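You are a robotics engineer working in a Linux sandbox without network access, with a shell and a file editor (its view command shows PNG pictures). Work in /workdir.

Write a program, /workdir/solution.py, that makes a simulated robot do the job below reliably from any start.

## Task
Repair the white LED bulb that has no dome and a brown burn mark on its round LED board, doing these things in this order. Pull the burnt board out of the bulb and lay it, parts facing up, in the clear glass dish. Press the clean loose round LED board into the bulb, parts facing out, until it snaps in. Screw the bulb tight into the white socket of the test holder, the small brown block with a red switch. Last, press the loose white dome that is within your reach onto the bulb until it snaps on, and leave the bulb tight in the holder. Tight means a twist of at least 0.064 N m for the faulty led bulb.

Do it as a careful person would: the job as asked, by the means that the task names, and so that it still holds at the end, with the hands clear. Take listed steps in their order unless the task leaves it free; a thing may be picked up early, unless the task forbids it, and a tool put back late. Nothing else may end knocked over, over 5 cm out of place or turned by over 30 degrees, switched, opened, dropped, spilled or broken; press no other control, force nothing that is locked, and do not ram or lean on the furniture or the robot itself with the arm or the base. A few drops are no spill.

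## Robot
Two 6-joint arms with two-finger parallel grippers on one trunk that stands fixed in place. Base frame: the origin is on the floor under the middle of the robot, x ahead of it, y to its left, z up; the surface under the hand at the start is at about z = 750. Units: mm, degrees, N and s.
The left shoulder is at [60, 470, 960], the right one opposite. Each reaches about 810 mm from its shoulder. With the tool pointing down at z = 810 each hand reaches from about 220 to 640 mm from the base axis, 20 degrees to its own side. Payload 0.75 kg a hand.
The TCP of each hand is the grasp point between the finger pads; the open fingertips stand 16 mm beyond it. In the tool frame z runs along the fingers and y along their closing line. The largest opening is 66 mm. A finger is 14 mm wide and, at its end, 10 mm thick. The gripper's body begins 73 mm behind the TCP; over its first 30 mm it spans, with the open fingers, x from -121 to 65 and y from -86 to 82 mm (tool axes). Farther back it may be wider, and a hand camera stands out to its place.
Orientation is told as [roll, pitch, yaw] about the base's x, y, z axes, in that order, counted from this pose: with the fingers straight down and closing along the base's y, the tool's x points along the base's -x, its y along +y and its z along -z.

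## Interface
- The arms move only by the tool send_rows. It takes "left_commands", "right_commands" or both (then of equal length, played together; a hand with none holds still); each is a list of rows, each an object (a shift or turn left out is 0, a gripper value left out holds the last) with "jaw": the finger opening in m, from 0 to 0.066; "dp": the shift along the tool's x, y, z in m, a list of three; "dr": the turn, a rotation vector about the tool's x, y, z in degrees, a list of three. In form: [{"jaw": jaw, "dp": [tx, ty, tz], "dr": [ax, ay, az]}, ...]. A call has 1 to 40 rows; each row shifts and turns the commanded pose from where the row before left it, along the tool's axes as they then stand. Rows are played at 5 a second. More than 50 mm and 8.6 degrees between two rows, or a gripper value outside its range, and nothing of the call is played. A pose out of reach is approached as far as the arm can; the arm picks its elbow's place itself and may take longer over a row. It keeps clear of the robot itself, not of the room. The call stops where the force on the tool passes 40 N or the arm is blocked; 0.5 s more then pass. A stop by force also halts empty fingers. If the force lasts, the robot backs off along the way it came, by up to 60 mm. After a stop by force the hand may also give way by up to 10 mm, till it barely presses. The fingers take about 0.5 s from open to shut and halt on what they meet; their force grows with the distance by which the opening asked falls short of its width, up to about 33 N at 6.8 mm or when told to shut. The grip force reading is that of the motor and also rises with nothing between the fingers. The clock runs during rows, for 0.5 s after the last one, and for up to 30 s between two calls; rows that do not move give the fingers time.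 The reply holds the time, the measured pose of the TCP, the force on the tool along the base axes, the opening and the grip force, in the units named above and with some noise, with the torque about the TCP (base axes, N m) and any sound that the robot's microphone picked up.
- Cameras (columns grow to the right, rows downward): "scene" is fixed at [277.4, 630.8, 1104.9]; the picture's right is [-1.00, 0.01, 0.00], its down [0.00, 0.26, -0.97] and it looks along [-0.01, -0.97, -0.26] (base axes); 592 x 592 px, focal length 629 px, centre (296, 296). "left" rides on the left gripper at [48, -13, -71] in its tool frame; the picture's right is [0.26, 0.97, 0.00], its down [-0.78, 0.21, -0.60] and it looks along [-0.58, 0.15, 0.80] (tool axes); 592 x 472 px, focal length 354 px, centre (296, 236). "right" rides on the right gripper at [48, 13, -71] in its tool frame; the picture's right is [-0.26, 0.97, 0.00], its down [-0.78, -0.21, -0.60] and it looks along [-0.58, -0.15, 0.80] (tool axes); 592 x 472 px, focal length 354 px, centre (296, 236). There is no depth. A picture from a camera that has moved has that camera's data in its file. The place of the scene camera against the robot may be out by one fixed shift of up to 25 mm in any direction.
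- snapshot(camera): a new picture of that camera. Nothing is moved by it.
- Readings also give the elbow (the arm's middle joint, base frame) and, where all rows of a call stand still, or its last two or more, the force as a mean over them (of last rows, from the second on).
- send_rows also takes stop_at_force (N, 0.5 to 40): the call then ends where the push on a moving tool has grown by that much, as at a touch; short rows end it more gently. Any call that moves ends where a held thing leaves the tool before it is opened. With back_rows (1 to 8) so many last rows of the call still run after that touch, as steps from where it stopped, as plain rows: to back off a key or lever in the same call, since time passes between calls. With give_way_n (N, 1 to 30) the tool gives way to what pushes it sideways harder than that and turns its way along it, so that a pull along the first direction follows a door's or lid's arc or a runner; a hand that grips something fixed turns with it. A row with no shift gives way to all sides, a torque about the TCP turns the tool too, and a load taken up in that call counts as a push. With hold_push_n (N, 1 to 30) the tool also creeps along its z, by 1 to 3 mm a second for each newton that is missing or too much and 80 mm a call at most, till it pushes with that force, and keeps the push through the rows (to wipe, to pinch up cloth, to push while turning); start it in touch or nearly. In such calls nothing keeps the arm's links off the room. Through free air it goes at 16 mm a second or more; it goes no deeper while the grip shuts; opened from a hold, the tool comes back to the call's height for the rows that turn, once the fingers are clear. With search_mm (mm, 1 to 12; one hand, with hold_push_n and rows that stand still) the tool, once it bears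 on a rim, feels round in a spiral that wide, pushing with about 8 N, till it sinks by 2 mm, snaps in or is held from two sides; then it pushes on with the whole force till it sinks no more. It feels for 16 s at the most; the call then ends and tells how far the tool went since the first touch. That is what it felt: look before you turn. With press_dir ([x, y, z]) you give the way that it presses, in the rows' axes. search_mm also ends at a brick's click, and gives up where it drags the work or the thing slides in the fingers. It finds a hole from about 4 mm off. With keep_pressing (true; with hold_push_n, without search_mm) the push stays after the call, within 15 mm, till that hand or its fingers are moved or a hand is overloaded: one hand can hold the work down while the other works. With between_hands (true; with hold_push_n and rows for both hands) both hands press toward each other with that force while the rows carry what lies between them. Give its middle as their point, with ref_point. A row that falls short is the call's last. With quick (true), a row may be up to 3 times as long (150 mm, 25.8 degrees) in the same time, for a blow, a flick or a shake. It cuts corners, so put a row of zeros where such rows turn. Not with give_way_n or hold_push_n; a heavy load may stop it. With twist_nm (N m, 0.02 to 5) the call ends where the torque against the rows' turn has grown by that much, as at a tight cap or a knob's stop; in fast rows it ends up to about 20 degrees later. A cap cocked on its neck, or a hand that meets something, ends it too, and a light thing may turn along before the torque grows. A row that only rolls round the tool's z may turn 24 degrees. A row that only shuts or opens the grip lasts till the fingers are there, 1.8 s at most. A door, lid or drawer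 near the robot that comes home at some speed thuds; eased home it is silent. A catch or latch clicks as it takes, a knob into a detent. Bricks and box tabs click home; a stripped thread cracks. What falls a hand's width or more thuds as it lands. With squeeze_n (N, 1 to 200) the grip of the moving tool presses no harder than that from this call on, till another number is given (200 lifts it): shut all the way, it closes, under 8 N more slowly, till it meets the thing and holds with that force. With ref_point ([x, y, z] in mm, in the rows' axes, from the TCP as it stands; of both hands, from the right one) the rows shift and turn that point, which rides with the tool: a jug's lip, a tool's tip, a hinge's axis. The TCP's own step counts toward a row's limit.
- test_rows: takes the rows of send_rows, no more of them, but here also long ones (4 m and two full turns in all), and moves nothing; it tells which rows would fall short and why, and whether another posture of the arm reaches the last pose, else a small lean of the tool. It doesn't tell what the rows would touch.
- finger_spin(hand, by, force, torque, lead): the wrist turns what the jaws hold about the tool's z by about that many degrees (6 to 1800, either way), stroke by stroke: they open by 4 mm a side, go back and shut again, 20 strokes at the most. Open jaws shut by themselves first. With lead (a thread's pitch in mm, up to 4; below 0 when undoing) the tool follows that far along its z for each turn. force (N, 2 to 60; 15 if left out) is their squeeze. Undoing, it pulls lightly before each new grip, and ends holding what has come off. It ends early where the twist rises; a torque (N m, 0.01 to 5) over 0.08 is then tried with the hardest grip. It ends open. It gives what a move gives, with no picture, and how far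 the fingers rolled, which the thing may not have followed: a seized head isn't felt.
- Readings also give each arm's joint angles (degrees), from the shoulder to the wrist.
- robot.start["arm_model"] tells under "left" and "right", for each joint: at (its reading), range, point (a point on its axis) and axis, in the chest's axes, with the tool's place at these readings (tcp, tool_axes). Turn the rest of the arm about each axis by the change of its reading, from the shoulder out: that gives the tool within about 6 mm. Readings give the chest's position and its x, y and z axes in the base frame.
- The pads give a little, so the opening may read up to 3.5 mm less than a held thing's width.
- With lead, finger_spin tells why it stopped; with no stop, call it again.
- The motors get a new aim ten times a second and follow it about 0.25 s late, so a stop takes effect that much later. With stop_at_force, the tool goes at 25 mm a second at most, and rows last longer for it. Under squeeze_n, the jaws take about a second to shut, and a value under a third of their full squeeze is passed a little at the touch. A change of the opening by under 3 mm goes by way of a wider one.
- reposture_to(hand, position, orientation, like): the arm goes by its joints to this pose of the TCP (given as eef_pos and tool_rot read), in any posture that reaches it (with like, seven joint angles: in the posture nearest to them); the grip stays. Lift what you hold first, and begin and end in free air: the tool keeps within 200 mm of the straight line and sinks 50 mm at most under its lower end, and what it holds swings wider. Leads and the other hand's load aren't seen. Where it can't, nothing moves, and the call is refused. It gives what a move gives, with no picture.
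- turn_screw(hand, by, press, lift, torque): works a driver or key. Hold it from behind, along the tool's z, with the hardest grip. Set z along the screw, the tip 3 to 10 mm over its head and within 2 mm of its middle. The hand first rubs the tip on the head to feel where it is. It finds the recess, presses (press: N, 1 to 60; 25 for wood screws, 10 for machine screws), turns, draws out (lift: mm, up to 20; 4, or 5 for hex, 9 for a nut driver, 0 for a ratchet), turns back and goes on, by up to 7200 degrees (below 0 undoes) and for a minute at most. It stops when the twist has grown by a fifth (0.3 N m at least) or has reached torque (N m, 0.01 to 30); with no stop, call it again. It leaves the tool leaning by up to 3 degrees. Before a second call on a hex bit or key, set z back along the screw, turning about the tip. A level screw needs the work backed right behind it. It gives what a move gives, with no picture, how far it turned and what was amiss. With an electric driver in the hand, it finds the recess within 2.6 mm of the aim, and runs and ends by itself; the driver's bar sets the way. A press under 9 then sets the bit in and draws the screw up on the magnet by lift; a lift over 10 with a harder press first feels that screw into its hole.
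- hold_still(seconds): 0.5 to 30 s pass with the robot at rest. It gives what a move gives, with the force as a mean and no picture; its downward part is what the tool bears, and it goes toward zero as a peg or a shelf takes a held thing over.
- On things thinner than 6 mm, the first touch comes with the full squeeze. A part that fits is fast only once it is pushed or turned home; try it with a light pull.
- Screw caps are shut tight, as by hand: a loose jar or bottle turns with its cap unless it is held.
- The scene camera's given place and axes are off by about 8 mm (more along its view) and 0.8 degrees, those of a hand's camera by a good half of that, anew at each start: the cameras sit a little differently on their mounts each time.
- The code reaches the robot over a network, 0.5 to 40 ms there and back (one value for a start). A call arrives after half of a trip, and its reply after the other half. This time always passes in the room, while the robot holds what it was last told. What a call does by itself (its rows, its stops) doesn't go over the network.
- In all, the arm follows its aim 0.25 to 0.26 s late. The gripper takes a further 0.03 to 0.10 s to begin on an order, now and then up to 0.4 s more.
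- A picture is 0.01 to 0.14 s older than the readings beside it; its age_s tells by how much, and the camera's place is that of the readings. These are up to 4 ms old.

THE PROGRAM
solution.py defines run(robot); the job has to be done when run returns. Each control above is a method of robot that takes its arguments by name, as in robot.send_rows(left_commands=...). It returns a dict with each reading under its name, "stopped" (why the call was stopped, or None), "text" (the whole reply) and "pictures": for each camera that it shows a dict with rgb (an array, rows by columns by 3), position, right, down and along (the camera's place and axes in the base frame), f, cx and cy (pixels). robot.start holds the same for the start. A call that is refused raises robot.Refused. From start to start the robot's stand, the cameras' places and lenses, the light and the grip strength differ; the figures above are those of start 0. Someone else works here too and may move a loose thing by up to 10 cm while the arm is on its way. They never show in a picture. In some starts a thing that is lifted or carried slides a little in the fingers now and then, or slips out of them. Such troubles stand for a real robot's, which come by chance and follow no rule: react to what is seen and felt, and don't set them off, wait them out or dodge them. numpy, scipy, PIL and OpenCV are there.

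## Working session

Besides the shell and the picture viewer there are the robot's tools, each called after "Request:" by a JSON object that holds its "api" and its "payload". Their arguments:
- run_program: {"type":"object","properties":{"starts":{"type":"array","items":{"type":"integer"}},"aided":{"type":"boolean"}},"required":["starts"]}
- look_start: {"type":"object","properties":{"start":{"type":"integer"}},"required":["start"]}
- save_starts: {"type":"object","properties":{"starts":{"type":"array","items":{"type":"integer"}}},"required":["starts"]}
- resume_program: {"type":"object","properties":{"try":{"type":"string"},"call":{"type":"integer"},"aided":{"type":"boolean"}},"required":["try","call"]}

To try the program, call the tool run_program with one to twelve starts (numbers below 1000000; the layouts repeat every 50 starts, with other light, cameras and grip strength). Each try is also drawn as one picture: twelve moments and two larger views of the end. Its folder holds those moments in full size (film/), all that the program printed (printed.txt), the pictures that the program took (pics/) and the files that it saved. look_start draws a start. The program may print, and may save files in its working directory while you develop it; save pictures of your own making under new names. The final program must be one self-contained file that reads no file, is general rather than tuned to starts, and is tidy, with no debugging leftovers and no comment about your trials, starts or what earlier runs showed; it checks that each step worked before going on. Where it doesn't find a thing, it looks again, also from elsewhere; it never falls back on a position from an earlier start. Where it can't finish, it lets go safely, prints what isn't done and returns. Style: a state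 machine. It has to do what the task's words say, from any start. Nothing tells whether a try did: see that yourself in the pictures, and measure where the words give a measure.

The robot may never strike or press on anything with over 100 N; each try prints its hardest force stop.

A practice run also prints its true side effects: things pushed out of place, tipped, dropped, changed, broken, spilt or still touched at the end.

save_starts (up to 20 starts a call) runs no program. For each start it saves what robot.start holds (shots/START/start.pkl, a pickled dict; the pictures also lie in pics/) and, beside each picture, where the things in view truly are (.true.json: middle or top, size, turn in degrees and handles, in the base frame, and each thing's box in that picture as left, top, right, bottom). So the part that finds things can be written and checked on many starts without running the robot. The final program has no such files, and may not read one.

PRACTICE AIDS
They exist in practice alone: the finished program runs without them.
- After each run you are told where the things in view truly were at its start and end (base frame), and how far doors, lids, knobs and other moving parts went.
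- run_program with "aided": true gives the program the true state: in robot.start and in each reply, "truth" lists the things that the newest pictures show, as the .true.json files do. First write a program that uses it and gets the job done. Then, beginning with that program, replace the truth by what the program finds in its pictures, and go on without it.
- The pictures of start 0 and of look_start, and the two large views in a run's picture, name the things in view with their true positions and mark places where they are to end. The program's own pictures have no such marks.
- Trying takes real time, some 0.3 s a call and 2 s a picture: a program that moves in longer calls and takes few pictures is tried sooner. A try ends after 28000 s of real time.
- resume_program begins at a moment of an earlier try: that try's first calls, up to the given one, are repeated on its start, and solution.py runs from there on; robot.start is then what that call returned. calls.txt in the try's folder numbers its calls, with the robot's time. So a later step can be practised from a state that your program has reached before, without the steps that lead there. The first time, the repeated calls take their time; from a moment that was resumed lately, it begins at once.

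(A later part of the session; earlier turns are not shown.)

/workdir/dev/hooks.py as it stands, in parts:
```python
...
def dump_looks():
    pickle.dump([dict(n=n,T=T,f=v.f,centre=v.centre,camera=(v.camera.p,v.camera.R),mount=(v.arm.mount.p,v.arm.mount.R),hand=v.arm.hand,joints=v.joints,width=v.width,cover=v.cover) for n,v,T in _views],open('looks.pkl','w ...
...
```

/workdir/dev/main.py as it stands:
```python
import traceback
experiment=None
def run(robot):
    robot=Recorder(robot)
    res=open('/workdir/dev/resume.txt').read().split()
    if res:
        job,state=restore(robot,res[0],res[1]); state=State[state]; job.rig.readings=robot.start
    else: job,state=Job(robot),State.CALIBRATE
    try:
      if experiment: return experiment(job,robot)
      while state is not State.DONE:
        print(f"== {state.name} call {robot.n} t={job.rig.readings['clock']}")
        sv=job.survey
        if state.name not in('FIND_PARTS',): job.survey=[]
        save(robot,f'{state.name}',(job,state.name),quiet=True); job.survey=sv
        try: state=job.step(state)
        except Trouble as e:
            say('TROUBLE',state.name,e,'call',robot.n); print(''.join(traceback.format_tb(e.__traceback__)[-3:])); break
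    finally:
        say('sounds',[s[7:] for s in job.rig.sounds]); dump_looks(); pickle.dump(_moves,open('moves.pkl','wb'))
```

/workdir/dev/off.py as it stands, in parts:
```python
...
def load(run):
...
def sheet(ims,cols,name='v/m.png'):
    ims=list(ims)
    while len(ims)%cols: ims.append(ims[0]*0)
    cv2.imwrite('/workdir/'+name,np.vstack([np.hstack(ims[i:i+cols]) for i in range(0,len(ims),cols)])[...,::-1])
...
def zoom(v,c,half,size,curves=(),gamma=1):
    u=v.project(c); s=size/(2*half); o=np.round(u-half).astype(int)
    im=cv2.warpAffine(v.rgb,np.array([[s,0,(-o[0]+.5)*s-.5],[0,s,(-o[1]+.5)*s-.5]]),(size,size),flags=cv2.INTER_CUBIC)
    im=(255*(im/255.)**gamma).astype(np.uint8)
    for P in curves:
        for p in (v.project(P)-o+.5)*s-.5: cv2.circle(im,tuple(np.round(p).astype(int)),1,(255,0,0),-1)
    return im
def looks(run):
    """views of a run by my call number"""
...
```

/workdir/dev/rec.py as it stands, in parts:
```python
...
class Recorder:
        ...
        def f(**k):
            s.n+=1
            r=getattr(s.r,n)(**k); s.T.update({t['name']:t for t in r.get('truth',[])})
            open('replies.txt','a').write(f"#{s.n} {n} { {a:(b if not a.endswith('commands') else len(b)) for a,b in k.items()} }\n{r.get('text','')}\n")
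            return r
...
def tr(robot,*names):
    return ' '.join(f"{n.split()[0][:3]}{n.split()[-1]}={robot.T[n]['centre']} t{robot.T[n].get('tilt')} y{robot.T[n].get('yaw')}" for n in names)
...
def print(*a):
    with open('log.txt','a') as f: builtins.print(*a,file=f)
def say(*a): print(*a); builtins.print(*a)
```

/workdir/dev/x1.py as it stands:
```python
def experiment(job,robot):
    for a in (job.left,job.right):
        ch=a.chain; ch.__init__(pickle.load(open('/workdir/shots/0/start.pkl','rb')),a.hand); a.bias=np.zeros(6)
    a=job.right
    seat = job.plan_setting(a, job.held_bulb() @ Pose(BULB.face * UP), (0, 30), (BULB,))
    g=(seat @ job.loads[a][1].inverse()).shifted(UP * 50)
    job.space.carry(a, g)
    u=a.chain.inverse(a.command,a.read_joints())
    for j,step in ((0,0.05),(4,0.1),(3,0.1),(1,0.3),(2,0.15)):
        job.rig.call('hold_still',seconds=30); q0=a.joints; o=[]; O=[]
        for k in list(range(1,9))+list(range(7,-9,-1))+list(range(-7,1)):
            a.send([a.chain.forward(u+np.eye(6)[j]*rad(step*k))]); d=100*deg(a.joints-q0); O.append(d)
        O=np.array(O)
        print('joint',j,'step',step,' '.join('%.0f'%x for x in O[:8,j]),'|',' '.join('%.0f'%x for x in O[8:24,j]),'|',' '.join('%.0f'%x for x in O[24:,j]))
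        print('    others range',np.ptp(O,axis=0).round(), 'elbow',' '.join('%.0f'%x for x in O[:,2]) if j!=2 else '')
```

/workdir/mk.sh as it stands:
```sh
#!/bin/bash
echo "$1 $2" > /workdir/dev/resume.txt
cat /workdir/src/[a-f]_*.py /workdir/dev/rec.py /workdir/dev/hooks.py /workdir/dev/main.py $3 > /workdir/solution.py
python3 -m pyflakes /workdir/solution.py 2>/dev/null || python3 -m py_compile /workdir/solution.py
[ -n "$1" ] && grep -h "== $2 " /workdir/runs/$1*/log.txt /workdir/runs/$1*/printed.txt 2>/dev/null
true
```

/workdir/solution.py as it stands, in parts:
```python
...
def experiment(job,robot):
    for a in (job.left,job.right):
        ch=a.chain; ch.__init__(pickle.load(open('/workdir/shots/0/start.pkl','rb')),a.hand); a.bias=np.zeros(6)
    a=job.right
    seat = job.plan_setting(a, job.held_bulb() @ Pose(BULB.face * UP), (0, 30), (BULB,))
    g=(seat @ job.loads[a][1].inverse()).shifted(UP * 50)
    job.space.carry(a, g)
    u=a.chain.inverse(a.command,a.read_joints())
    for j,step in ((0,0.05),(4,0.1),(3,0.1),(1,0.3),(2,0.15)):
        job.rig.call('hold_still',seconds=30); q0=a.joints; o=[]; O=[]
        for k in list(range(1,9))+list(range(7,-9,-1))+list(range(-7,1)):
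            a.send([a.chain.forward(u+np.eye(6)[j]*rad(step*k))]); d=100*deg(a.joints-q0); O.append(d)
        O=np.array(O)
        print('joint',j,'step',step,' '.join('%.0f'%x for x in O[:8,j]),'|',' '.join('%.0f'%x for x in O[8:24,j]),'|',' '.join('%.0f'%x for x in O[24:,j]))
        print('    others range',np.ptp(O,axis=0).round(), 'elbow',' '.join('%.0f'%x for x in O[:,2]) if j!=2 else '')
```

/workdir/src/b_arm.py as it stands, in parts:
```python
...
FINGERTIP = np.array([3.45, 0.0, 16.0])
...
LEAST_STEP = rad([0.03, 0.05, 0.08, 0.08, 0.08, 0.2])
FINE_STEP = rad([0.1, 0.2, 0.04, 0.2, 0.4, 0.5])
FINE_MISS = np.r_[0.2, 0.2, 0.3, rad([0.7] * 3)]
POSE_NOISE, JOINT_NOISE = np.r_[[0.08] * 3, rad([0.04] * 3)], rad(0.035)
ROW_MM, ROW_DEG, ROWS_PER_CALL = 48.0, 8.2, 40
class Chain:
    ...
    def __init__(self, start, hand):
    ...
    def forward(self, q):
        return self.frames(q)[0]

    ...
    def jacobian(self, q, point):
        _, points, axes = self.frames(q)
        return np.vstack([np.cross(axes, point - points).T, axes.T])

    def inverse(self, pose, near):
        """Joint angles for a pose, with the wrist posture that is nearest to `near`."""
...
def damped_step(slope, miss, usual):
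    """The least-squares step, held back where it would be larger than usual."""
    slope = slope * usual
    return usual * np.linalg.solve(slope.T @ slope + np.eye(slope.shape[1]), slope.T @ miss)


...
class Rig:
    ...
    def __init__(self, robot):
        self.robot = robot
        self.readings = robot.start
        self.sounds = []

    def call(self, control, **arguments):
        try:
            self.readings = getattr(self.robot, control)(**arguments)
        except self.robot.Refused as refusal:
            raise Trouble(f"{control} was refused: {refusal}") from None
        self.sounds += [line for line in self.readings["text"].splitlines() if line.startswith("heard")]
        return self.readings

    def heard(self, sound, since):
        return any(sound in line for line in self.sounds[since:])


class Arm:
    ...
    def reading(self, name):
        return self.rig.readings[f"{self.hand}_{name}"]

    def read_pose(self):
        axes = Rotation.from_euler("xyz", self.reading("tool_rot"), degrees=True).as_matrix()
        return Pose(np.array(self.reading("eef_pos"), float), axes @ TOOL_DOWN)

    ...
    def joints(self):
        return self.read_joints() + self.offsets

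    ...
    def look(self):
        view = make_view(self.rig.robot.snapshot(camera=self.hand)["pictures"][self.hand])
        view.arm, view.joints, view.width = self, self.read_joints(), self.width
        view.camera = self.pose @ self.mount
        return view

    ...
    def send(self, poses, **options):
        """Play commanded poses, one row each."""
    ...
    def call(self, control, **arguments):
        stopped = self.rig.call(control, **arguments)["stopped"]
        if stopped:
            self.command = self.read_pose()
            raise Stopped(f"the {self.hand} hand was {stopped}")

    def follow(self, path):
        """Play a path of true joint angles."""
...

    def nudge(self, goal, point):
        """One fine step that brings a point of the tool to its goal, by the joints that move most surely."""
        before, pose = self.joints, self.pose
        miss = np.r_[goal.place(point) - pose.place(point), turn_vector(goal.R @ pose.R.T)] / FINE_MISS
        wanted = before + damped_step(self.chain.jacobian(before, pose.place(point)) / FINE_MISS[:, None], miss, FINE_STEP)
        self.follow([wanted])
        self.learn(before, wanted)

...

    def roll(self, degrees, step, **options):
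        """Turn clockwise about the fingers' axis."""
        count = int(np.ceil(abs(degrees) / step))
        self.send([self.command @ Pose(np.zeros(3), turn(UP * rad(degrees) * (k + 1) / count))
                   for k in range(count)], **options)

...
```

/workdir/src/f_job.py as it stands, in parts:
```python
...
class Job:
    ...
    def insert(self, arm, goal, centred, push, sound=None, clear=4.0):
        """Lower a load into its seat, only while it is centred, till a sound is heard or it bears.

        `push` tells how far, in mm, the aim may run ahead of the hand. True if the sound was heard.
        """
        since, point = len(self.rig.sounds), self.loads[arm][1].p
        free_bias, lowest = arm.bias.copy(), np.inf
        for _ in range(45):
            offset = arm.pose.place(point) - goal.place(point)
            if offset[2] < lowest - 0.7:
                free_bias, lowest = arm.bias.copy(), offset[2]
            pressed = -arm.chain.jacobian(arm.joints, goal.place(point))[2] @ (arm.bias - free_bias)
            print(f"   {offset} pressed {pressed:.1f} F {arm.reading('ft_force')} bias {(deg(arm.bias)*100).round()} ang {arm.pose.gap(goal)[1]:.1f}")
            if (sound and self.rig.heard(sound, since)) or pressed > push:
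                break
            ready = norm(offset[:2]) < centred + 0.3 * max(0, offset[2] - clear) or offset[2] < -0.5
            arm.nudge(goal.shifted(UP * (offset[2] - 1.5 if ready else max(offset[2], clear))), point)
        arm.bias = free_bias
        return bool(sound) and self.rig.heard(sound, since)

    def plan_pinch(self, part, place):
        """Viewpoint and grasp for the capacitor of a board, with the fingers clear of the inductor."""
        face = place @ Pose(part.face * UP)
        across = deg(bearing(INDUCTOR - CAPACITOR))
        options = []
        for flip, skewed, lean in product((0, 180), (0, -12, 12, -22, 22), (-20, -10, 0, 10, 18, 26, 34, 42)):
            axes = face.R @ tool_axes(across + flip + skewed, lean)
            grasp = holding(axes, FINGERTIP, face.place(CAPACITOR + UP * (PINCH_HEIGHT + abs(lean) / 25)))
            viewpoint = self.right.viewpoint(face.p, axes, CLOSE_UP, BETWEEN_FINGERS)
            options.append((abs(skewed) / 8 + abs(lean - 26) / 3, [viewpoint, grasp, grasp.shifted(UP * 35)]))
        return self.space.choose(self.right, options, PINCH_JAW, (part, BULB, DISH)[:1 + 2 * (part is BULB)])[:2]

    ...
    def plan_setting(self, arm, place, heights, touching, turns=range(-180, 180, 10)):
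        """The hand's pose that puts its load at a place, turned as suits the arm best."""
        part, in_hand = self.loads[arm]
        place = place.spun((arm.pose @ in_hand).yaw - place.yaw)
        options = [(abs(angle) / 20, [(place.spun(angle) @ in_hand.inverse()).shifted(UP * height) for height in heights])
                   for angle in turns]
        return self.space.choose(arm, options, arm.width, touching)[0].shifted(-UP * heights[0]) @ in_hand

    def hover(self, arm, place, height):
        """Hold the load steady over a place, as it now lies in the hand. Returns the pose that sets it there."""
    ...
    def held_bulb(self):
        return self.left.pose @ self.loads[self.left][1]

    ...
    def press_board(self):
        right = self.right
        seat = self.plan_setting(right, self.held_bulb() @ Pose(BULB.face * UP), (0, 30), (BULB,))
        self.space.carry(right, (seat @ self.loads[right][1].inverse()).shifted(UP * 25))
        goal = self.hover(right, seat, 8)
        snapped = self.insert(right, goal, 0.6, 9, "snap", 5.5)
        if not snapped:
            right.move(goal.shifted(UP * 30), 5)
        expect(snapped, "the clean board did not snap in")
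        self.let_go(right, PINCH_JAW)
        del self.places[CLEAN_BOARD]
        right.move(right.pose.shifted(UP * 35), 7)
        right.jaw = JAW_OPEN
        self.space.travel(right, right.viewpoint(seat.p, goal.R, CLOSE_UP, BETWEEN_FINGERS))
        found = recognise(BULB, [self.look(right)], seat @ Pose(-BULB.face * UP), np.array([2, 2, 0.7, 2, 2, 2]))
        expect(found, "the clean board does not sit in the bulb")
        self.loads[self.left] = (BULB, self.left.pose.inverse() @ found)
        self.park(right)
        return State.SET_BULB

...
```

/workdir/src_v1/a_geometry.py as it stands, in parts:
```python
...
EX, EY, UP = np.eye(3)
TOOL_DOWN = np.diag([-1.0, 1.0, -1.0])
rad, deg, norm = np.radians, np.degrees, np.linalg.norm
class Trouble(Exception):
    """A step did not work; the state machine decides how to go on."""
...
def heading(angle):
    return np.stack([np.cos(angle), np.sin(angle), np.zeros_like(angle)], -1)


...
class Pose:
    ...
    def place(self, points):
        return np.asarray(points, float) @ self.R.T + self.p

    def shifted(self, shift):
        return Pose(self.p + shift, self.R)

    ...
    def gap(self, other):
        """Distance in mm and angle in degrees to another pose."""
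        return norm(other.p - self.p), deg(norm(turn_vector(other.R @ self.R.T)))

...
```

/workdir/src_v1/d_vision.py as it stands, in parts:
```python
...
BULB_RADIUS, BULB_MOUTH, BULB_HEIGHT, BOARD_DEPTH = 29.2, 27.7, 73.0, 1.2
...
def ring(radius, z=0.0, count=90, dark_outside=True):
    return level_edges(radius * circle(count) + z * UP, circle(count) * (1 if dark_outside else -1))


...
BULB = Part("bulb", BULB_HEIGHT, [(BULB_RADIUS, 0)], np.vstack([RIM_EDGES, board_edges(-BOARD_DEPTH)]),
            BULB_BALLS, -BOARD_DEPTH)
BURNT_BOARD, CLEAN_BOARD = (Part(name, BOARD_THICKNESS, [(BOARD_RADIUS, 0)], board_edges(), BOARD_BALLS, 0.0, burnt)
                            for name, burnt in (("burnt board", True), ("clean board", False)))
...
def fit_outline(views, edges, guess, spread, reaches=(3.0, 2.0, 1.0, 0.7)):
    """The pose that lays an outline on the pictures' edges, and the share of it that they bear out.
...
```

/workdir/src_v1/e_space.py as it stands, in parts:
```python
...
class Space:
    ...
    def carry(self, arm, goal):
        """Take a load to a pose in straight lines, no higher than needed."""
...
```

```bash
cd /workdir && python3 - <<'EOF'
s=open('dev/x1.py').read()
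s=s.replace("a.send([a.chain.forward(u+np.eye(6)[j]*rad(step*k))])","repo(a,u+np.eye(6)[j]*rad(step*k))")
s='''def repo(a,q):
    pose=a.chain.forward(q); angles = Rotation.from_matrix(pose.R @ TOOL_DOWN).as_euler("xyz", degrees=True)
    like = np.insert(deg(q-a.chain.zero) * a.chain.signs, 2, 0.0)
    a.call("reposture_to", hand=a.hand, position=pose.p.tolist(), orientation=angles.tolist(), like=like.tolist()); a.command=pose
'''+s.replace("    for j,step","    repo(a,u)\n    for j,step")
open('dev/x1.py','w').write(s)
EOF
./mk.sh 029_start3 PRESS_BOARD dev/x1.py
```

```text
== PRESS_BOARD call 141 t=140.6
```

Request:
{"api": "resume_program", "payload": {"try": "029_start3", "call": 141}}

```text
start 3: the program ran to its end; ended at 418 s after 167 calls; force stops 0; side effects: bulb is still touched; new board is still touched; picture: runs/037_start3/film.png
truly, at the start (base frame, mm): faulty led bulb middle [420.0, 50.0, 786.0], turned -90.0 degrees; faulty led board middle [420.0, 50.0, 827.0], turned -90.0 degrees; glass dish middle [420.0, -150.0, 763.0], turned -90.0 degrees; bulb test holder middle [597.0, 220.0, 775.0], turned -90.0 degrees; new led board middle [400.0, -50.0, 757.0], turned -90.0 degrees; black crocodile clip middle [573.0, -39.0, 754.0], turned 176.0 degrees; green hook clip middle [589.0, 5.0, 753.0], turned 99.0 degrees; yellow hook clip middle [601.0, 7.0, 753.0], turned 96.0 degrees; red hook clip middle [615.0, -4.0, 753.0], turned 103.0 degrees; red lead plug middle [637.0, -5.0, 754.0], turned 104.0 degrees; usb lead socket middle [627.0, 24.0, 754.0], turned 95.0 degrees; green hook clip lead middle [671.0, -150.0, 752.0]; bulb diffuser middle [410.0, 170.0, 768.0], turned -90.0 degrees; yellow hook clip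 lead middle [675.0, -147.0, 752.0]; red hook clip lead middle [684.0, -149.0, 752.0]; black tester clip middle [646.0, -290.0, 755.0], turned -56.0 degrees
truly, at the end (base frame, mm): faulty led bulb middle [421.0, 46.0, 787.0], turned -91.0 degrees; faulty led board middle [421.0, -148.0, 761.0], turned -91.0 degrees; glass dish middle [420.0, -150.0, 763.0], turned -90.0 degrees; bulb test holder middle [597.0, 220.0, 775.0], turned -90.0 degrees; new led board middle [421.0, 49.0, 884.0], turned -87.0 degrees; bulb diffuser middle [410.0, 170.0, 768.0], turned -90.0 degrees; black crocodile clip middle [573.0, -39.0, 754.0], turned 176.0 degrees; green hook clip middle [589.0, 5.0, 753.0], turned 99.0 degrees; yellow hook clip middle [601.0, 7.0, 753.0], turned 96.0 degrees; red hook clip middle [615.0, -4.0, 753.0], turned 103.0 degrees; usb lead socket middle [627.0, 24.0, 754.0], turned 95.0 degrees; bulb test switch middle [596.0, 186.0, 778.0], turned to -12.0 degrees (shut -12.0, open 12.0); red lead plug middle [637.0, -5.0, 754.0], turned 104.0 degrees; hot air hose middle [736.0, 9.0, 765.0]; hot air wand middle [674.0, 260.0, 780.0], turned 90.0 degrees; green hook clip lead middle [671.0, -150.0, 752.0]
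truly, parts that move: bulb test switch turns from -12 (shut) to 12 (open) degrees: -12 at the start, -12 to -12 on the way, -12 at the end
sounds ['pop']
```

```bash
cd /workdir && cat runs/037*/log.txt
```

```text
  choose right [413.7  32.2 838.7] side -73 lean 26>-75 gap 10 term 2 pose 0 q [ 48.  63.  42.  24.  62. -67.]
joint 0 step 0.05 0 0 1 5 7 12 19 25 | 25 26 26 26 24 23 23 16 15 5 5 -11 -11 -11 -23 -24 | -25 -25 -25 -25 -23 -23 -18 -13
    others range [51. 16. 21. 23. 12. 21.] elbow 0 0 5 -3 -6 -5 8 7 9 9 15 15 15 14 14 14 8 5 -1 -0 -0 -1 -1 -1 -4 -3 -3 2 5 5 -5 -1
joint 4 step 0.1 0 -3 -3 -5 6 16 40 40 | 39 39 48 59 58 58 8 6 5 -3 1 -3 -64 -64 -68 -72 | -73 -65 -64 -50 -42 -42 -41 -42
    others range [  4.   8.  45.  34. 132.  49.] elbow 2 8 9 26 47 40 43 43 43 43 21 19 10 10 9 9 9 17 11 10 28 29 33 32 31 20 21 29 20 20 18 22
joint 3 step 0.1 0 1 20 37 37 37 37 72 | 79 82 82 81 83 43 44 42 10 9 10 9 -22 -30 -30 -30 | -30 -30 -30 -30 -21 -21 -19 -19
    others range [  8.   6.  33. 113.  65.  41.] elbow 0 1 21 27 20 20 9 -1 -1 -2 0 10 12 21 26 28 30 29 29 28 29 30 30 30 29 30 31 31 31 30 28 28
joint 1 step 0.3 0 6 6 27 44 86 130 136 | 137 139 136 137 136 138 135 133 126 118 116 58 46 -4 -17 -66 | -68 -73 -74 -75 -78 -74 -72 -72
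    others range [  7. 217.  89.  42.  92.  52.] elbow -10 8 19 14 16 18 8 4 8 0 -40 -52 -53 -70 -52 -51 -10 -2 -49 -53 -45 -42 -42 -50 -42 -33 -33 -32 -53 -63 -32 -31
joint 2 step 0.15 0 43 62 112 116 114 150 150 | 150 150 89 43 23 23 -29 3 -11 -30 -27 -27 -106 -107 -141 -141 | -141 -140 -89 -87 -57 -50 -45 -45
    others range [  4.  18. 291.  31.  99.  58.] elbow 
sounds ['pop']
```

```bash
cd /workdir && cat > dev/x1.py <<'EOF'
def experiment(job,robot):
    for a in (job.left,job.right):
        ch=a.chain; ch.__init__(pickle.load(open('/workdir/shots/0/start.pkl','rb')),a.hand); a.bias=np.zeros(6)
    a=job.right
    seat = job.plan_setting(a, job.held_bulb() @ Pose(BULB.face * UP), (0, 30), (BULB,))
    g=(seat @ job.loads[a][1].inverse()).shifted(UP * 70)
    job.space.carry(a, g)
    out=heading(a.joints[0]); side=np.cross(UP,out); B=np.array([out,side,UP])
    c0=a.command
    def rep(tag,O,Q):
        O=np.array(O); print(tag)
        for nm,col in zip('rsz',O.T): print('  ',nm,' '.join('%.0f'%(10*x) for x in col))
        print('   e',' '.join('%.0f'%(10*x[2]) for x in Q)); print('   p',' '.join('%.0f'%(10*x[4]) for x in Q))
    for j,step in ((1,0.5),(0,0.3),(2,-3)):
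        job.rig.call('hold_still',seconds=30); p0=a.pose.p; q0=a.joints; O=[]; Q=[]
        for k in list(range(1,9))+list(range(7,-9,-1))+list(range(-7,1)):
            a.send([c0.shifted(B[j]*step*k)]); O.append(B@(a.pose.p-p0)); Q.append(deg(a.joints-q0))
        rep(f'axis {j} step {step}',O,Q)
    job.rig.call('hold_still',seconds=30); p0=a.pose.p; q0=a.joints; O=[]; Q=[]
    for k in range(3):
        a.send([a.command],hold_push_n=3,press_dir=list(-a.command.R.T@UP)); O.append(B@(a.pose.p-p0)); Q.append(deg(a.joints-q0)); print(job.rig.readings['text'][:400], job.rig.readings['clock'])
        if O[-1][2]<-30: break
    rep('push',O,Q)
EOF
./mk.sh 029_start3 PRESS_BOARD dev/x1.py
```

```text
== PRESS_BOARD call 141 t=140.6
```

Request:
{"api": "resume_program", "payload": {"try": "029_start3", "call": 141}}

```text
start 3: the program ran to its end; ended at 341 s after 104 calls; force stops 0; side effects: bulb is still touched; new board is still touched; picture: runs/038_start3/film.png
truly, at the start (base frame, mm): faulty led bulb middle [420.0, 50.0, 786.0], turned -90.0 degrees; faulty led board middle [420.0, 50.0, 827.0], turned -90.0 degrees; glass dish middle [420.0, -150.0, 763.0], turned -90.0 degrees; bulb test holder middle [597.0, 220.0, 775.0], turned -90.0 degrees; new led board middle [400.0, -50.0, 757.0], turned -90.0 degrees; black crocodile clip middle [573.0, -39.0, 754.0], turned 176.0 degrees; green hook clip middle [589.0, 5.0, 753.0], turned 99.0 degrees; yellow hook clip middle [601.0, 7.0, 753.0], turned 96.0 degrees; red hook clip middle [615.0, -4.0, 753.0], turned 103.0 degrees; red lead plug middle [637.0, -5.0, 754.0], turned 104.0 degrees; usb lead socket middle [627.0, 24.0, 754.0], turned 95.0 degrees; green hook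 clip lead middle [671.0, -150.0, 752.0]; bulb diffuser middle [410.0, 170.0, 768.0], turned -90.0 degrees; yellow hook clip lead middle [675.0, -147.0, 752.0]; red hook clip lead middle [684.0, -149.0, 752.0]; black tester clip middle [646.0, -290.0, 755.0], turned -56.0 degrees
truly, at the end (base frame, mm): faulty led bulb middle [421.0, 46.0, 787.0], turned -90.0 degrees; faulty led board middle [421.0, -148.0, 761.0], turned -91.0 degrees; glass dish middle [420.0, -150.0, 763.0], turned -90.0 degrees; bulb test holder middle [597.0, 220.0, 775.0], turned -90.0 degrees; new led board middle [420.0, 47.0, 893.0], turned -88.0 degrees; bulb diffuser middle [410.0, 170.0, 768.0], turned -90.0 degrees; black crocodile clip middle [573.0, -39.0, 754.0], turned 176.0 degrees; green hook clip middle [589.0, 5.0, 753.0], turned 99.0 degrees; yellow hook clip middle [601.0, 7.0, 753.0], turned 96.0 degrees; red hook clip middle [615.0, -4.0, 753.0], turned 103.0 degrees; usb lead socket middle [627.0, 24.0, 754.0], turned 95.0 degrees; bulb test switch middle [596.0, 186.0, 778.0], turned to -12.0 degrees (shut -12.0, open 12.0); red lead plug middle [637.0, -5.0, 754.0], turned 104.0 degrees; hot air hose middle [736.0, 9.0, 765.0]; hot air wand middle [674.0, 260.0, 780.0], turned 90.0 degrees; green hook clip lead middle [671.0, -150.0, 752.0]
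truly, parts that move: bulb test switch turns from -12 (shut) to 12 (open) degrees: -12 at the start, -12 to -12 on the way, -12 at the end
sounds ['pop']
```

```bash
cd /workdir && grep -v '^left_\|^right_' runs/038*/log.txt
```

```text
  choose right [413.7  32.2 838.7] side -73 lean 26>-75 gap 10 term 2 pose 0 q [ 48.  63.  42.  24.  62. -67.]
axis 1 step 0.5
   r -0 -0 -0 0 7 9 9 10 9 9 8 -6 -7 -7 -7 -5 -5 -4 11 9 10 10 10 10 10 10 11 11 11 12 10 8
   s 1 1 1 2 8 9 10 17 18 19 21 21 21 20 16 9 4 3 2 -3 -13 -13 -27 -28 -28 -29 -28 -28 -28 -28 -28 -26
   z -1 -1 -0 -0 22 25 25 24 22 19 17 -13 -14 -15 -16 -16 -16 -14 30 25 24 23 19 18 18 17 17 16 16 15 15 14
   e 0 -0 -0 -0 -3 -4 -4 -5 -4 -4 -4 1 1 1 1 1 1 1 -6 -6 -6 -6 -5 -6 -6 -5 -6 -6 -6 -6 -6 -5
   p 0 0 0 -0 1 1 1 2 1 1 1 0 0 0 0 -0 0 0 3 4 4 4 4 3 3 3 4 4 4 4 4 4
axis 0 step 0.3
   r 0 0 -0 -0 -1 9 8 10 11 11 12 13 12 12 -5 -10 -10 -11 -12 -22 -23 -28 -33 -34 -33 -33 -32 -32 -16 -15 -10 -9
   s 0 0 1 1 1 2 2 3 3 4 4 4 5 5 5 3 4 4 4 3 3 2 5 4 5 5 3 3 5 6 5 6
   z 0 -1 -2 -3 -4 16 15 19 19 19 20 20 20 19 -18 -27 -29 -30 -31 -54 -54 -77 -82 -82 -80 -78 -78 -76 -35 -33 -23 -20
   e 0 -0 -0 -0 0 -3 -3 -3 -4 -4 -4 -4 -4 -4 1 3 3 4 4 8 8 11 13 13 13 13 13 13 7 6 4 4
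   p 0 0 0 0 -0 0 0 0 0 0 0 1 1 1 0 -0 -1 -1 -1 -2 -2 -4 -4 -4 -4 -4 -4 -4 -2 -2 -1 -1
axis 2 step -3
   r 4 -9 -9 -7 -10 -11 -9 -6 -9 -15 -20 -19 -26 -27 -29 -21 -8 -9 -11 -12 -12 -9 3 -2 -4 0 -8 -5 -13 -8 -8 -14
   s -0 -1 -1 1 2 2 6 5 5 7 9 10 10 6 6 7 3 3 2 3 3 3 2 1 0 -1 -1 -4 -3 -3 -2 -2
   z -1 -65 -91 -108 -129 -155 -176 -191 -193 -193 -183 -152 -150 -124 -118 -65 -11 18 35 50 82 119 175 179 167 156 105 88 42 32 1 -33
   e -0 11 16 19 23 27 31 34 35 35 33 27 26 22 20 11 1 -4 -7 -10 -15 -21 -31 -32 -31 -29 -20 -17 -9 -7 -1 5
   p -1 -10 -15 -19 -22 -27 -32 -36 -36 -34 -30 -24 -21 -15 -13 -5 1 6 10 14 19 24 30 33 32 29 23 19 13 9 3 -1
clock: 339.8
right 339.8
clock: 340.5
clock: 341.3
push
   r 0 3 3
   s 0 0 -0
   z 1 1 -29
   e 0 0 5
   p 0 -1 -7
sounds ['pop']
```

```bash
cd /workdir && python3 - <<'EOF'
p='src/b_arm.py'; s=open(p).read()
s=s.replace('''FINE_STEP = rad([0.1, 0.2, 0.04, 0.2, 0.4, 0.5])
FINE_MISS = np.r_[0.2, 0.2, 0.3, rad([0.7] * 3)]
''','')
a=s.index('    def nudge(self'); b=s.index('    def roll(self')
s=s[:a]+'''    def nudge(self, shift):
        """A small shift of the tool, allowing for the shoulder, which sticks the hardest."""
        slope = self.chain.jacobian(self.joints, self.pose.p)
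        lost = np.outer(slope[:3, 1], np.linalg.pinv(slope)[1, :3])
        self.send([self.command.shifted(damped_step(np.eye(3) - lost, shift, 4.0))])

    def relax(self):
        """Aim at the present posture, so that the joints do not creep."""
        self.follow([self.joints])

    def settle(self, goal, across=0.7, height=1.2, point=FINGERTIP):
        """Bring a point of the tool to its goal from close by, in free air."""
        self.relax()
        for _ in range(20):
            miss = goal.place(point) - self.pose.place(point)
            if norm(miss[:2]) < across and abs(miss[2]) < height:
                return
            self.nudge(0.7 * miss)
        if norm(miss) > 3 + 2 * height:
            raise Trouble(f"the {self.hand} hand does not get to its goal")

'''+s[b:]
open(p,'w').write(s)
p='src/f_job.py'; s=open(p).read()
a=s.index('        since, point = len(self.rig.sounds)'); b=s.index('    def plan_pinch(')
s=s[:a]+'''        since, point = len(self.rig.sounds), self.loads[arm][1].p
        lowest, pressed = np.inf, 0.0
        for _ in range(45):
            offset = arm.pose.place(point) - goal.place(point)
            if offset[2] < lowest - 0.7:
                lowest, pressed = offset[2], 0.0
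            print(f"   {offset} pressed {pressed:.1f} F {arm.reading('ft_force')} cmd {arm.command.p-arm.read_pose().p} ang {arm.pose.gap(goal)[1]:.1f} L {self.left.pose.p}")
            if (sound and self.rig.heard(sound, since)) or pressed > push:
                break
            ready = norm(offset[:2]) < centred + 0.3 * max(0, offset[2] - clear) or offset[2] < -0.5
            pressed += 1.5 * ready
            arm.nudge(np.r_[-0.7 * offset[:2] * (norm(offset[:2]) > centred / 2), -1.5 * ready])
        return bool(sound) and self.rig.heard(sound, since)

'''+s[b:]
s=s.replace('self.insert(right, goal, 0.6, 9, "snap", 5.5)','self.insert(right, goal, 0.8, 10, "snap", 4)')
s=s.replace('self.hover(right, seat, 8)','self.hover(right, seat, 10)')
open(p,'w').write(s)
EOF
cat > dev/x1.py <<'EOF'
def experiment(job,robot):
    for a in (job.left,job.right):
        ch=a.chain; ch.__init__(pickle.load(open('/workdir/shots/0/start.pkl','rb')),a.hand); a.bias=np.zeros(6)
    try: say(job.press_board())
    except Trouble as e: say('TROUBLE',e)
    dump_looks()
EOF
./mk.sh 029_start3 PRESS_BOARD dev/x1.py
```

```text
== PRESS_BOARD call 141 t=140.6
```

Request:
{"api": "resume_program", "payload": {"try": "029_start3", "call": 141}}

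```text
start 3: the program ran to its end; ended at 169 s after 31 calls; force stops 0; side effects: bulb is still touched; new board is still touched; picture: runs/039_start3/film.png
truly, at the start (base frame, mm): faulty led bulb middle [420.0, 50.0, 786.0], turned -90.0 degrees; faulty led board middle [420.0, 50.0, 827.0], turned -90.0 degrees; glass dish middle [420.0, -150.0, 763.0], turned -90.0 degrees; bulb test holder middle [597.0, 220.0, 775.0], turned -90.0 degrees; new led board middle [400.0, -50.0, 757.0], turned -90.0 degrees; black crocodile clip middle [573.0, -39.0, 754.0], turned 176.0 degrees; green hook clip middle [589.0, 5.0, 753.0], turned 99.0 degrees; yellow hook clip middle [601.0, 7.0, 753.0], turned 96.0 degrees; red hook clip middle [615.0, -4.0, 753.0], turned 103.0 degrees; red lead plug middle [637.0, -5.0, 754.0], turned 104.0 degrees; usb lead socket middle [627.0, 24.0, 754.0], turned 95.0 degrees; green hook clip lead middle [671.0, -150.0, 752.0]; bulb diffuser middle [410.0, 170.0, 768.0], turned -90.0 degrees; yellow hook clip lead middle [675.0, -147.0, 752.0]; red hook clip lead middle [684.0, -149.0, 752.0]; black tester clip middle [646.0, -290.0, 755.0], turned -56.0 degrees
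truly, at the end (base frame, mm): faulty led bulb middle [422.0, 46.0, 787.0], turned -90.0 degrees; faulty led board middle [421.0, -148.0, 761.0], turned -91.0 degrees; glass dish middle [420.0, -150.0, 763.0], turned -90.0 degrees; bulb test holder middle [597.0, 220.0, 775.0], turned -90.0 degrees; new led board middle [420.0, 47.0, 855.0], turned -89.0 degrees; bulb diffuser middle [410.0, 170.0, 768.0], turned -90.0 degrees; black crocodile clip middle [573.0, -39.0, 754.0], turned 176.0 degrees; green hook clip middle [589.0, 5.0, 753.0], turned 99.0 degrees; yellow hook clip middle [601.0, 7.0, 753.0], turned 96.0 degrees; red hook clip middle [615.0, -4.0, 753.0], turned 103.0 degrees; usb lead socket middle [627.0, 24.0, 754.0], turned 95.0 degrees; bulb test switch middle [596.0, 186.0, 778.0], turned to -12.0 degrees (shut -12.0, open 12.0); red lead plug middle [637.0, -5.0, 754.0], turned 104.0 degrees; hot air hose middle [736.0, 9.0, 765.0]; green hook clip lead middle [671.0, -150.0, 752.0]; yellow hook clip lead middle [675.0, -147.0, 752.0]
truly, parts that move: bulb test switch turns from -12 (shut) to 12 (open) degrees: -12 at the start, -12 to -12 on the way, -12 at the end
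TROUBLE the clean board did not snap in
sounds ['pop']
```

```bash
cd /workdir && cat runs/039*/log.txt
```

```text
  choose right [413.7  32.2 838.7] side -73 lean 26>-75 gap 10 term 2 pose 0 q [ 48.  63.  42.  24.  62. -67.]
  load [ 0.2 -0.  -0.2] [ 1.7 -1.2  0. ] w 7.2 sup 0.7
   [-0.5 -0.1  8.2] pressed 0.0 F [-12.4, -12.2, -3.6] cmd [ 3.5  2.8 19.5] ang 2.0 L [422.6  44.5 786.9]
   [-0.2  0.1  8.7] pressed 1.5 F [-3.8, -5.5, -0.2] cmd [ 3.1  2.4 17. ] ang 2.1 L [422.6  44.4 786.9]
   [-0.3 -0.2  7.4] pressed 0.0 F [12.3, 12.3, 2.6] cmd [ 3.   2.3 16.9] ang 2.2 L [422.6  44.4 786.9]
   [-0.5 -0.9  5.7] pressed 0.0 F [11.0, 12.6, 1.3] cmd [ 2.9  2.8 17.3] ang 2.2 L [422.6  44.4 786.9]
   [-0.2 -0.5  5.1] pressed 1.5 F [9.2, 11.3, 1.9] cmd [ 2.4  2.4 15.2] ang 2.3 L [422.6  44.4 786.9]
   [-0.3 -1.1  2.6] pressed 0.0 F [14.8, 15.1, 3.1] cmd [ 2.1  2.9 15.7] ang 2.3 L [422.6  44.5 786.8]
   [-0.2 -1.   1.8] pressed 0.0 F [16.3, 17.3, 4.2] cmd [ 1.8  3.2 15.3] ang 2.4 L [422.7  44.6 786.7]
   [-0.1 -1.1  1.8] pressed 0.0 F [13.3, 13.9, 3.9] cmd [ 1.5  3.6 14.3] ang 2.5 L [422.7  44.6 786.7]
   [ 0.  -0.9  1.8] pressed 0.0 F [6.3, 4.7, 3.9] cmd [ 1.1  3.9 13.2] ang 2.5 L [422.7  44.6 786.7]
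   [ 0.  -0.9  1.8] pressed 0.0 F [6.0, 5.3, 4.3] cmd [ 0.9  4.2 12.4] ang 2.5 L [422.7  44.6 786.7]
   [ 0.3 -0.6  1.7] pressed 0.0 F [13.8, 12.4, 5.7] cmd [ 0.5  4.3 11.7] ang 2.6 L [422.8  44.7 786.7]
   [ 0.4 -0.2  1.8] pressed 1.5 F [10.5, 8.2, 6.2] cmd [-0.2  4.   9.9] ang 2.7 L [422.9  44.9 786.6]
   [ 0.5 -0.1  1.8] pressed 3.0 F [5.2, 3.8, 6.2] cmd [-0.7  3.8  8.5] ang 2.8 L [422.9  45.  786.6]
   [0.8 0.3 1.7] pressed 4.5 F [6.1, 2.2, 6.9] cmd [-1.5  3.4  7.6] ang 3.0 L [423.   44.9 786.6]
   [0.9 0.4 1.7] pressed 4.5 F [-5.8, -9.2, 3.0] cmd [-1.8  3.4  8.4] ang 3.0 L [423.1  45.  786.6]
   [0.9 0.3 1.6] pressed 4.5 F [12.9, 11.0, 5.2] cmd [-2.1  3.5  9.7] ang 3.0 L [423.1  45.  786.6]
   [0.9 0.3 1.6] pressed 4.5 F [1.5, -1.2, 3.4] cmd [-2.3  3.7 10.7] ang 3.0 L [423.1  45.  786.6]
   [0.9 0.3 1.6] pressed 4.5 F [3.0, -1.0, 3.3] cmd [-2.6  3.8 11.7] ang 3.0 L [423.1  45.  786.6]
   [0.8 0.3 1.6] pressed 4.5 F [1.4, -1.4, 2.1] cmd [-2.9  3.9 12.7] ang 3.0 L [423.1  45.  786.6]
   [0.7 0.2 1.6] pressed 4.5 F [0.0, -4.7, 1.3] cmd [-3.1  4.  13.6] ang 2.9 L [423.1  45.  786.6]
   [0.6 0.3 1.6] pressed 6.0 F [11.9, 9.8, 4.0] cmd [-3.5  3.7 12.9] ang 2.9 L [423.1  45.  786.6]
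   [0.6 0.2 1.6] pressed 7.5 F [14.3, 11.9, 5.1] cmd [-3.8  3.6 12.3] ang 2.9 L [423.1  44.9 786.5]
   [0.4 0.2 1.4] pressed 9.0 F [18.7, 16.8, 6.2] cmd [-4.1  3.4 11.7] ang 2.9 L [423.   44.9 786.5]
   [0.3 0.1 1.4] pressed 10.5 F [19.1, 16.5, 4.6] cmd [-4.4  3.3 10.8] ang 3.2 L [422.9  44.9 786.5]
TROUBLE the clean board did not snap in
sounds ['pop']
```

```bash
cd /workdir && cat > dev/x1.py <<'EOF'
def experiment(job,robot):
    for a in (job.left,job.right):
        ch=a.chain; ch.__init__(pickle.load(open('/workdir/shots/0/start.pkl','rb')),a.hand); a.bias=np.zeros(6)
    right=job.right; self=job
    seat = self.plan_setting(right, self.held_bulb() @ Pose(BULB.face * UP), (0, 30), (BULB,))
    self.space.carry(right, (seat @ self.loads[right][1].inverse()).shifted(UP * 25))
    goal = self.hover(right, seat, 10)
    def info():
        v=right.look(); job.left.look(); say(tr(robot,'faulty led bulb','new led board'))
        b=right.pose@job.loads[right][1]; f,s=fit_outline([v],CLEAN_BOARD.edges,b,np.array([2,2,2,4,4,4])); print('board model',b.p,deg(b.R[:2,2]),'seen',f.p,deg(f.R[:2,2]),s)
        b=job.held_bulb(); f,s=fit_outline([v],ring(BULB_RADIUS),b,np.array([2,2,.5,1,1,.01])); print('bulb model',b.p,deg(b.R[:2,2]),'seen',f.p,deg(f.R[:2,2]),s)
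    info()
    say(self.insert(right, goal, 0.8, 10, "snap", 4))
    info()
    dump_looks()
EOF
./mk.sh 029_start3 PRESS_BOARD dev/x1.py
```

```text
== PRESS_BOARD call 141 t=140.6
```

Request:
{"api": "resume_program", "payload": {"try": "029_start3", "call": 141, "aided": true}}

```text
start 3: the program ran to its end; ended at 167 s after 33 calls; force stops 0; side effects: bulb is still touched; new board is still touched; picture: runs/040_start3/film.png
truly, at the start (base frame, mm): faulty led bulb middle [420.0, 50.0, 786.0], turned -90.0 degrees; faulty led board middle [420.0, 50.0, 827.0], turned -90.0 degrees; glass dish middle [420.0, -150.0, 763.0], turned -90.0 degrees; bulb test holder middle [597.0, 220.0, 775.0], turned -90.0 degrees; new led board middle [400.0, -50.0, 757.0], turned -90.0 degrees; black crocodile clip middle [573.0, -39.0, 754.0], turned 176.0 degrees; green hook clip middle [589.0, 5.0, 753.0], turned 99.0 degrees; yellow hook clip middle [601.0, 7.0, 753.0], turned 96.0 degrees; red hook clip middle [615.0, -4.0, 753.0], turned 103.0 degrees; red lead plug middle [637.0, -5.0, 754.0], turned 104.0 degrees; usb lead socket middle [627.0, 24.0, 754.0], turned 95.0 degrees; green hook clip lead middle [671.0, -150.0, 752.0]; bulb diffuser middle [410.0, 170.0, 768.0], turned -90.0 degrees; yellow hook clip lead middle [675.0, -147.0, 752.0]; red hook clip lead middle [684.0, -149.0, 752.0]; black tester clip middle [646.0, -290.0, 755.0], turned -56.0 degrees
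truly, at the end (base frame, mm): faulty led bulb middle [421.0, 46.0, 786.0], turned -91.0 degrees; faulty led board middle [421.0, -148.0, 761.0], turned -91.0 degrees; glass dish middle [420.0, -150.0, 763.0], turned -90.0 degrees; bulb test holder middle [597.0, 220.0, 775.0], turned -90.0 degrees; new led board middle [420.0, 46.0, 827.0], turned -90.0 degrees; bulb diffuser middle [410.0, 170.0, 768.0], turned -90.0 degrees; black crocodile clip middle [573.0, -39.0, 754.0], turned 176.0 degrees; green hook clip middle [589.0, 5.0, 753.0], turned 99.0 degrees; yellow hook clip middle [601.0, 7.0, 753.0], turned 96.0 degrees; red hook clip middle [615.0, -4.0, 753.0], turned 103.0 degrees; usb lead socket middle [627.0, 24.0, 754.0], turned 95.0 degrees; bulb test switch middle [596.0, 186.0, 778.0], turned to -12.0 degrees (shut -12.0, open 12.0); red lead plug middle [637.0, -5.0, 754.0], turned 104.0 degrees; hot air hose middle [736.0, 9.0, 765.0]; green hook clip lead middle [671.0, -150.0, 752.0]; yellow hook clip lead middle [675.0, -147.0, 752.0]
truly, parts that move: bulb test switch turns from -12 (shut) to 12 (open) degrees: -12 at the start, -12 to -12 on the way, -12 at the end
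faubulb=[422.0, 46.0, 787.0] t2 y-91.0 newboard=[420.0, 48.0, 835.0] t1 y-89.0
True
faubulb=[421.0, 46.0, 786.0] t3 y-91.0 newboard=[420.0, 46.0, 827.0] t3 y-90.0
sounds ['pop', 'snap']
```

```bash
cd /workdir && cat runs/040*/log.txt | cut -c1-150 | awk 'NR<8 || NR>20' ; cat > t.py <<'EOF'
exec(open('dev/off.py').read())
V=looks('040'); ks=sorted(V)[-4:]
c=np.array([422,46,822.])
sheet([zoom(V[k],c,110,550) for k in ks],2)
EOF
python3 t.py
```

```text
  choose right [413.7  32.2 838.7] side -73 lean 26>-75 gap 10 term 2 pose 0 q [ 48.  63.  42.  24.  62. -67.]
  load [ 0.1 -0.2  0. ] [ 1.7 -1.1  0. ] w 7.2 sup 0.68
faubulb=[422.0, 46.0, 787.0] t2 y-91.0 newboard=[420.0, 48.0, 835.0] t1 y-89.0
board model [424.6  37.3 827.6] [-1.7 -2.1] seen [424.7  37.5 827.5] [-1.8 -2.3] 0.72
bulb model [424.6  37.6 820.1] [-0.3 -0.5] seen [425.2  36.9 820.1] [-0.3 -0.4] 0.43333333333333335
   [ 0.  -0.3  8.7] pressed 0.0 F [12.3, 12.9, 0.6] cmd [ 2.1  3.2 19.9] ang 2.1 L [422.6  44.5 786.9]
   [-0.2 -0.3  8.5] pressed 1.5 F [11.6, 10.3, 0.2] cmd [ 2.1  3.  18.7] ang 2.2 L [422.6  44.4 786.9]
   [0.4 0.6 1.4] pressed 6.0 F [15.3, 14.1, 7.9] cmd [-2.2  0.9  6.1] ang 3.6 L [423.   45.1 786.6]
   [0.4 0.6 1.3] pressed 7.5 F [14.5, 14.0, 8.0] cmd [-2.5  0.5  5.7] ang 3.7 L [423.   45.1 786.6]
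   [0.1 0.4 1.1] pressed 0.0 F [17.0, 16.8, 6.9] cmd [-2.5  0.5  5.4] ang 3.8 L [422.9  45.  786.7]
   [-0.1  0.1  0.7] pressed 1.5 F [17.4, 16.2, 9.8] cmd [-2.5  0.6  4.4] ang 4.0 L [422.8  45.  786.7]
   [-0.1  0.1  0.7] pressed 3.0 F [11.9, 9.1, 9.4] cmd [-2.8  0.3  2.9] ang 4.0 L [422.8  45.  786.7]
   [-0.2  0.5  0.1] pressed 0.0 F [15.8, 14.2, 9.6] cmd [-3.1 -0.2  2. ] ang 4.2 L [422.8  44.9 786.7]
   [-0.2  0.5  0.1] pressed 1.5 F [13.4, 13.4, 9.9] cmd [-3.1 -0.7  0.7] ang 4.2 L [422.8  44.9 786.7]
   [-0.3  0.4 -0.2] pressed 3.0 F [17.1, 14.7, 9.7] cmd [-3.1 -1.  -0.1] ang 4.5 L [422.7  45.  786.6]
   [-0.5  0.  -0.8] pressed 0.0 F [10.9, 9.0, 9.1] cmd [-3.  -1.3 -0.8] ang 4.4 L [422.6  44.8 786.6]
   [-0.5 -0.6 -1.5] pressed 1.5 F [13.6, 11.8, 12.1] cmd [-3.1 -1.1 -2.1] ang 4.4 L [422.4  44.7 786.4]
True
faubulb=[421.0, 46.0, 786.0] t3 y-91.0 newboard=[420.0, 46.0, 827.0] t3 y-90.0
board model [424.1  37.1 817.4] [-2.8 -4. ] seen [424.4  35.6 817.7] [-6.1 -5.8] 0.375
bulb model [424.2  37.8 819.6] [-0.6 -0.7] seen [424.1  37.9 819.6] [-0.6 -0.6] 0.22916666666666666
sounds ['pop', 'snap']
```

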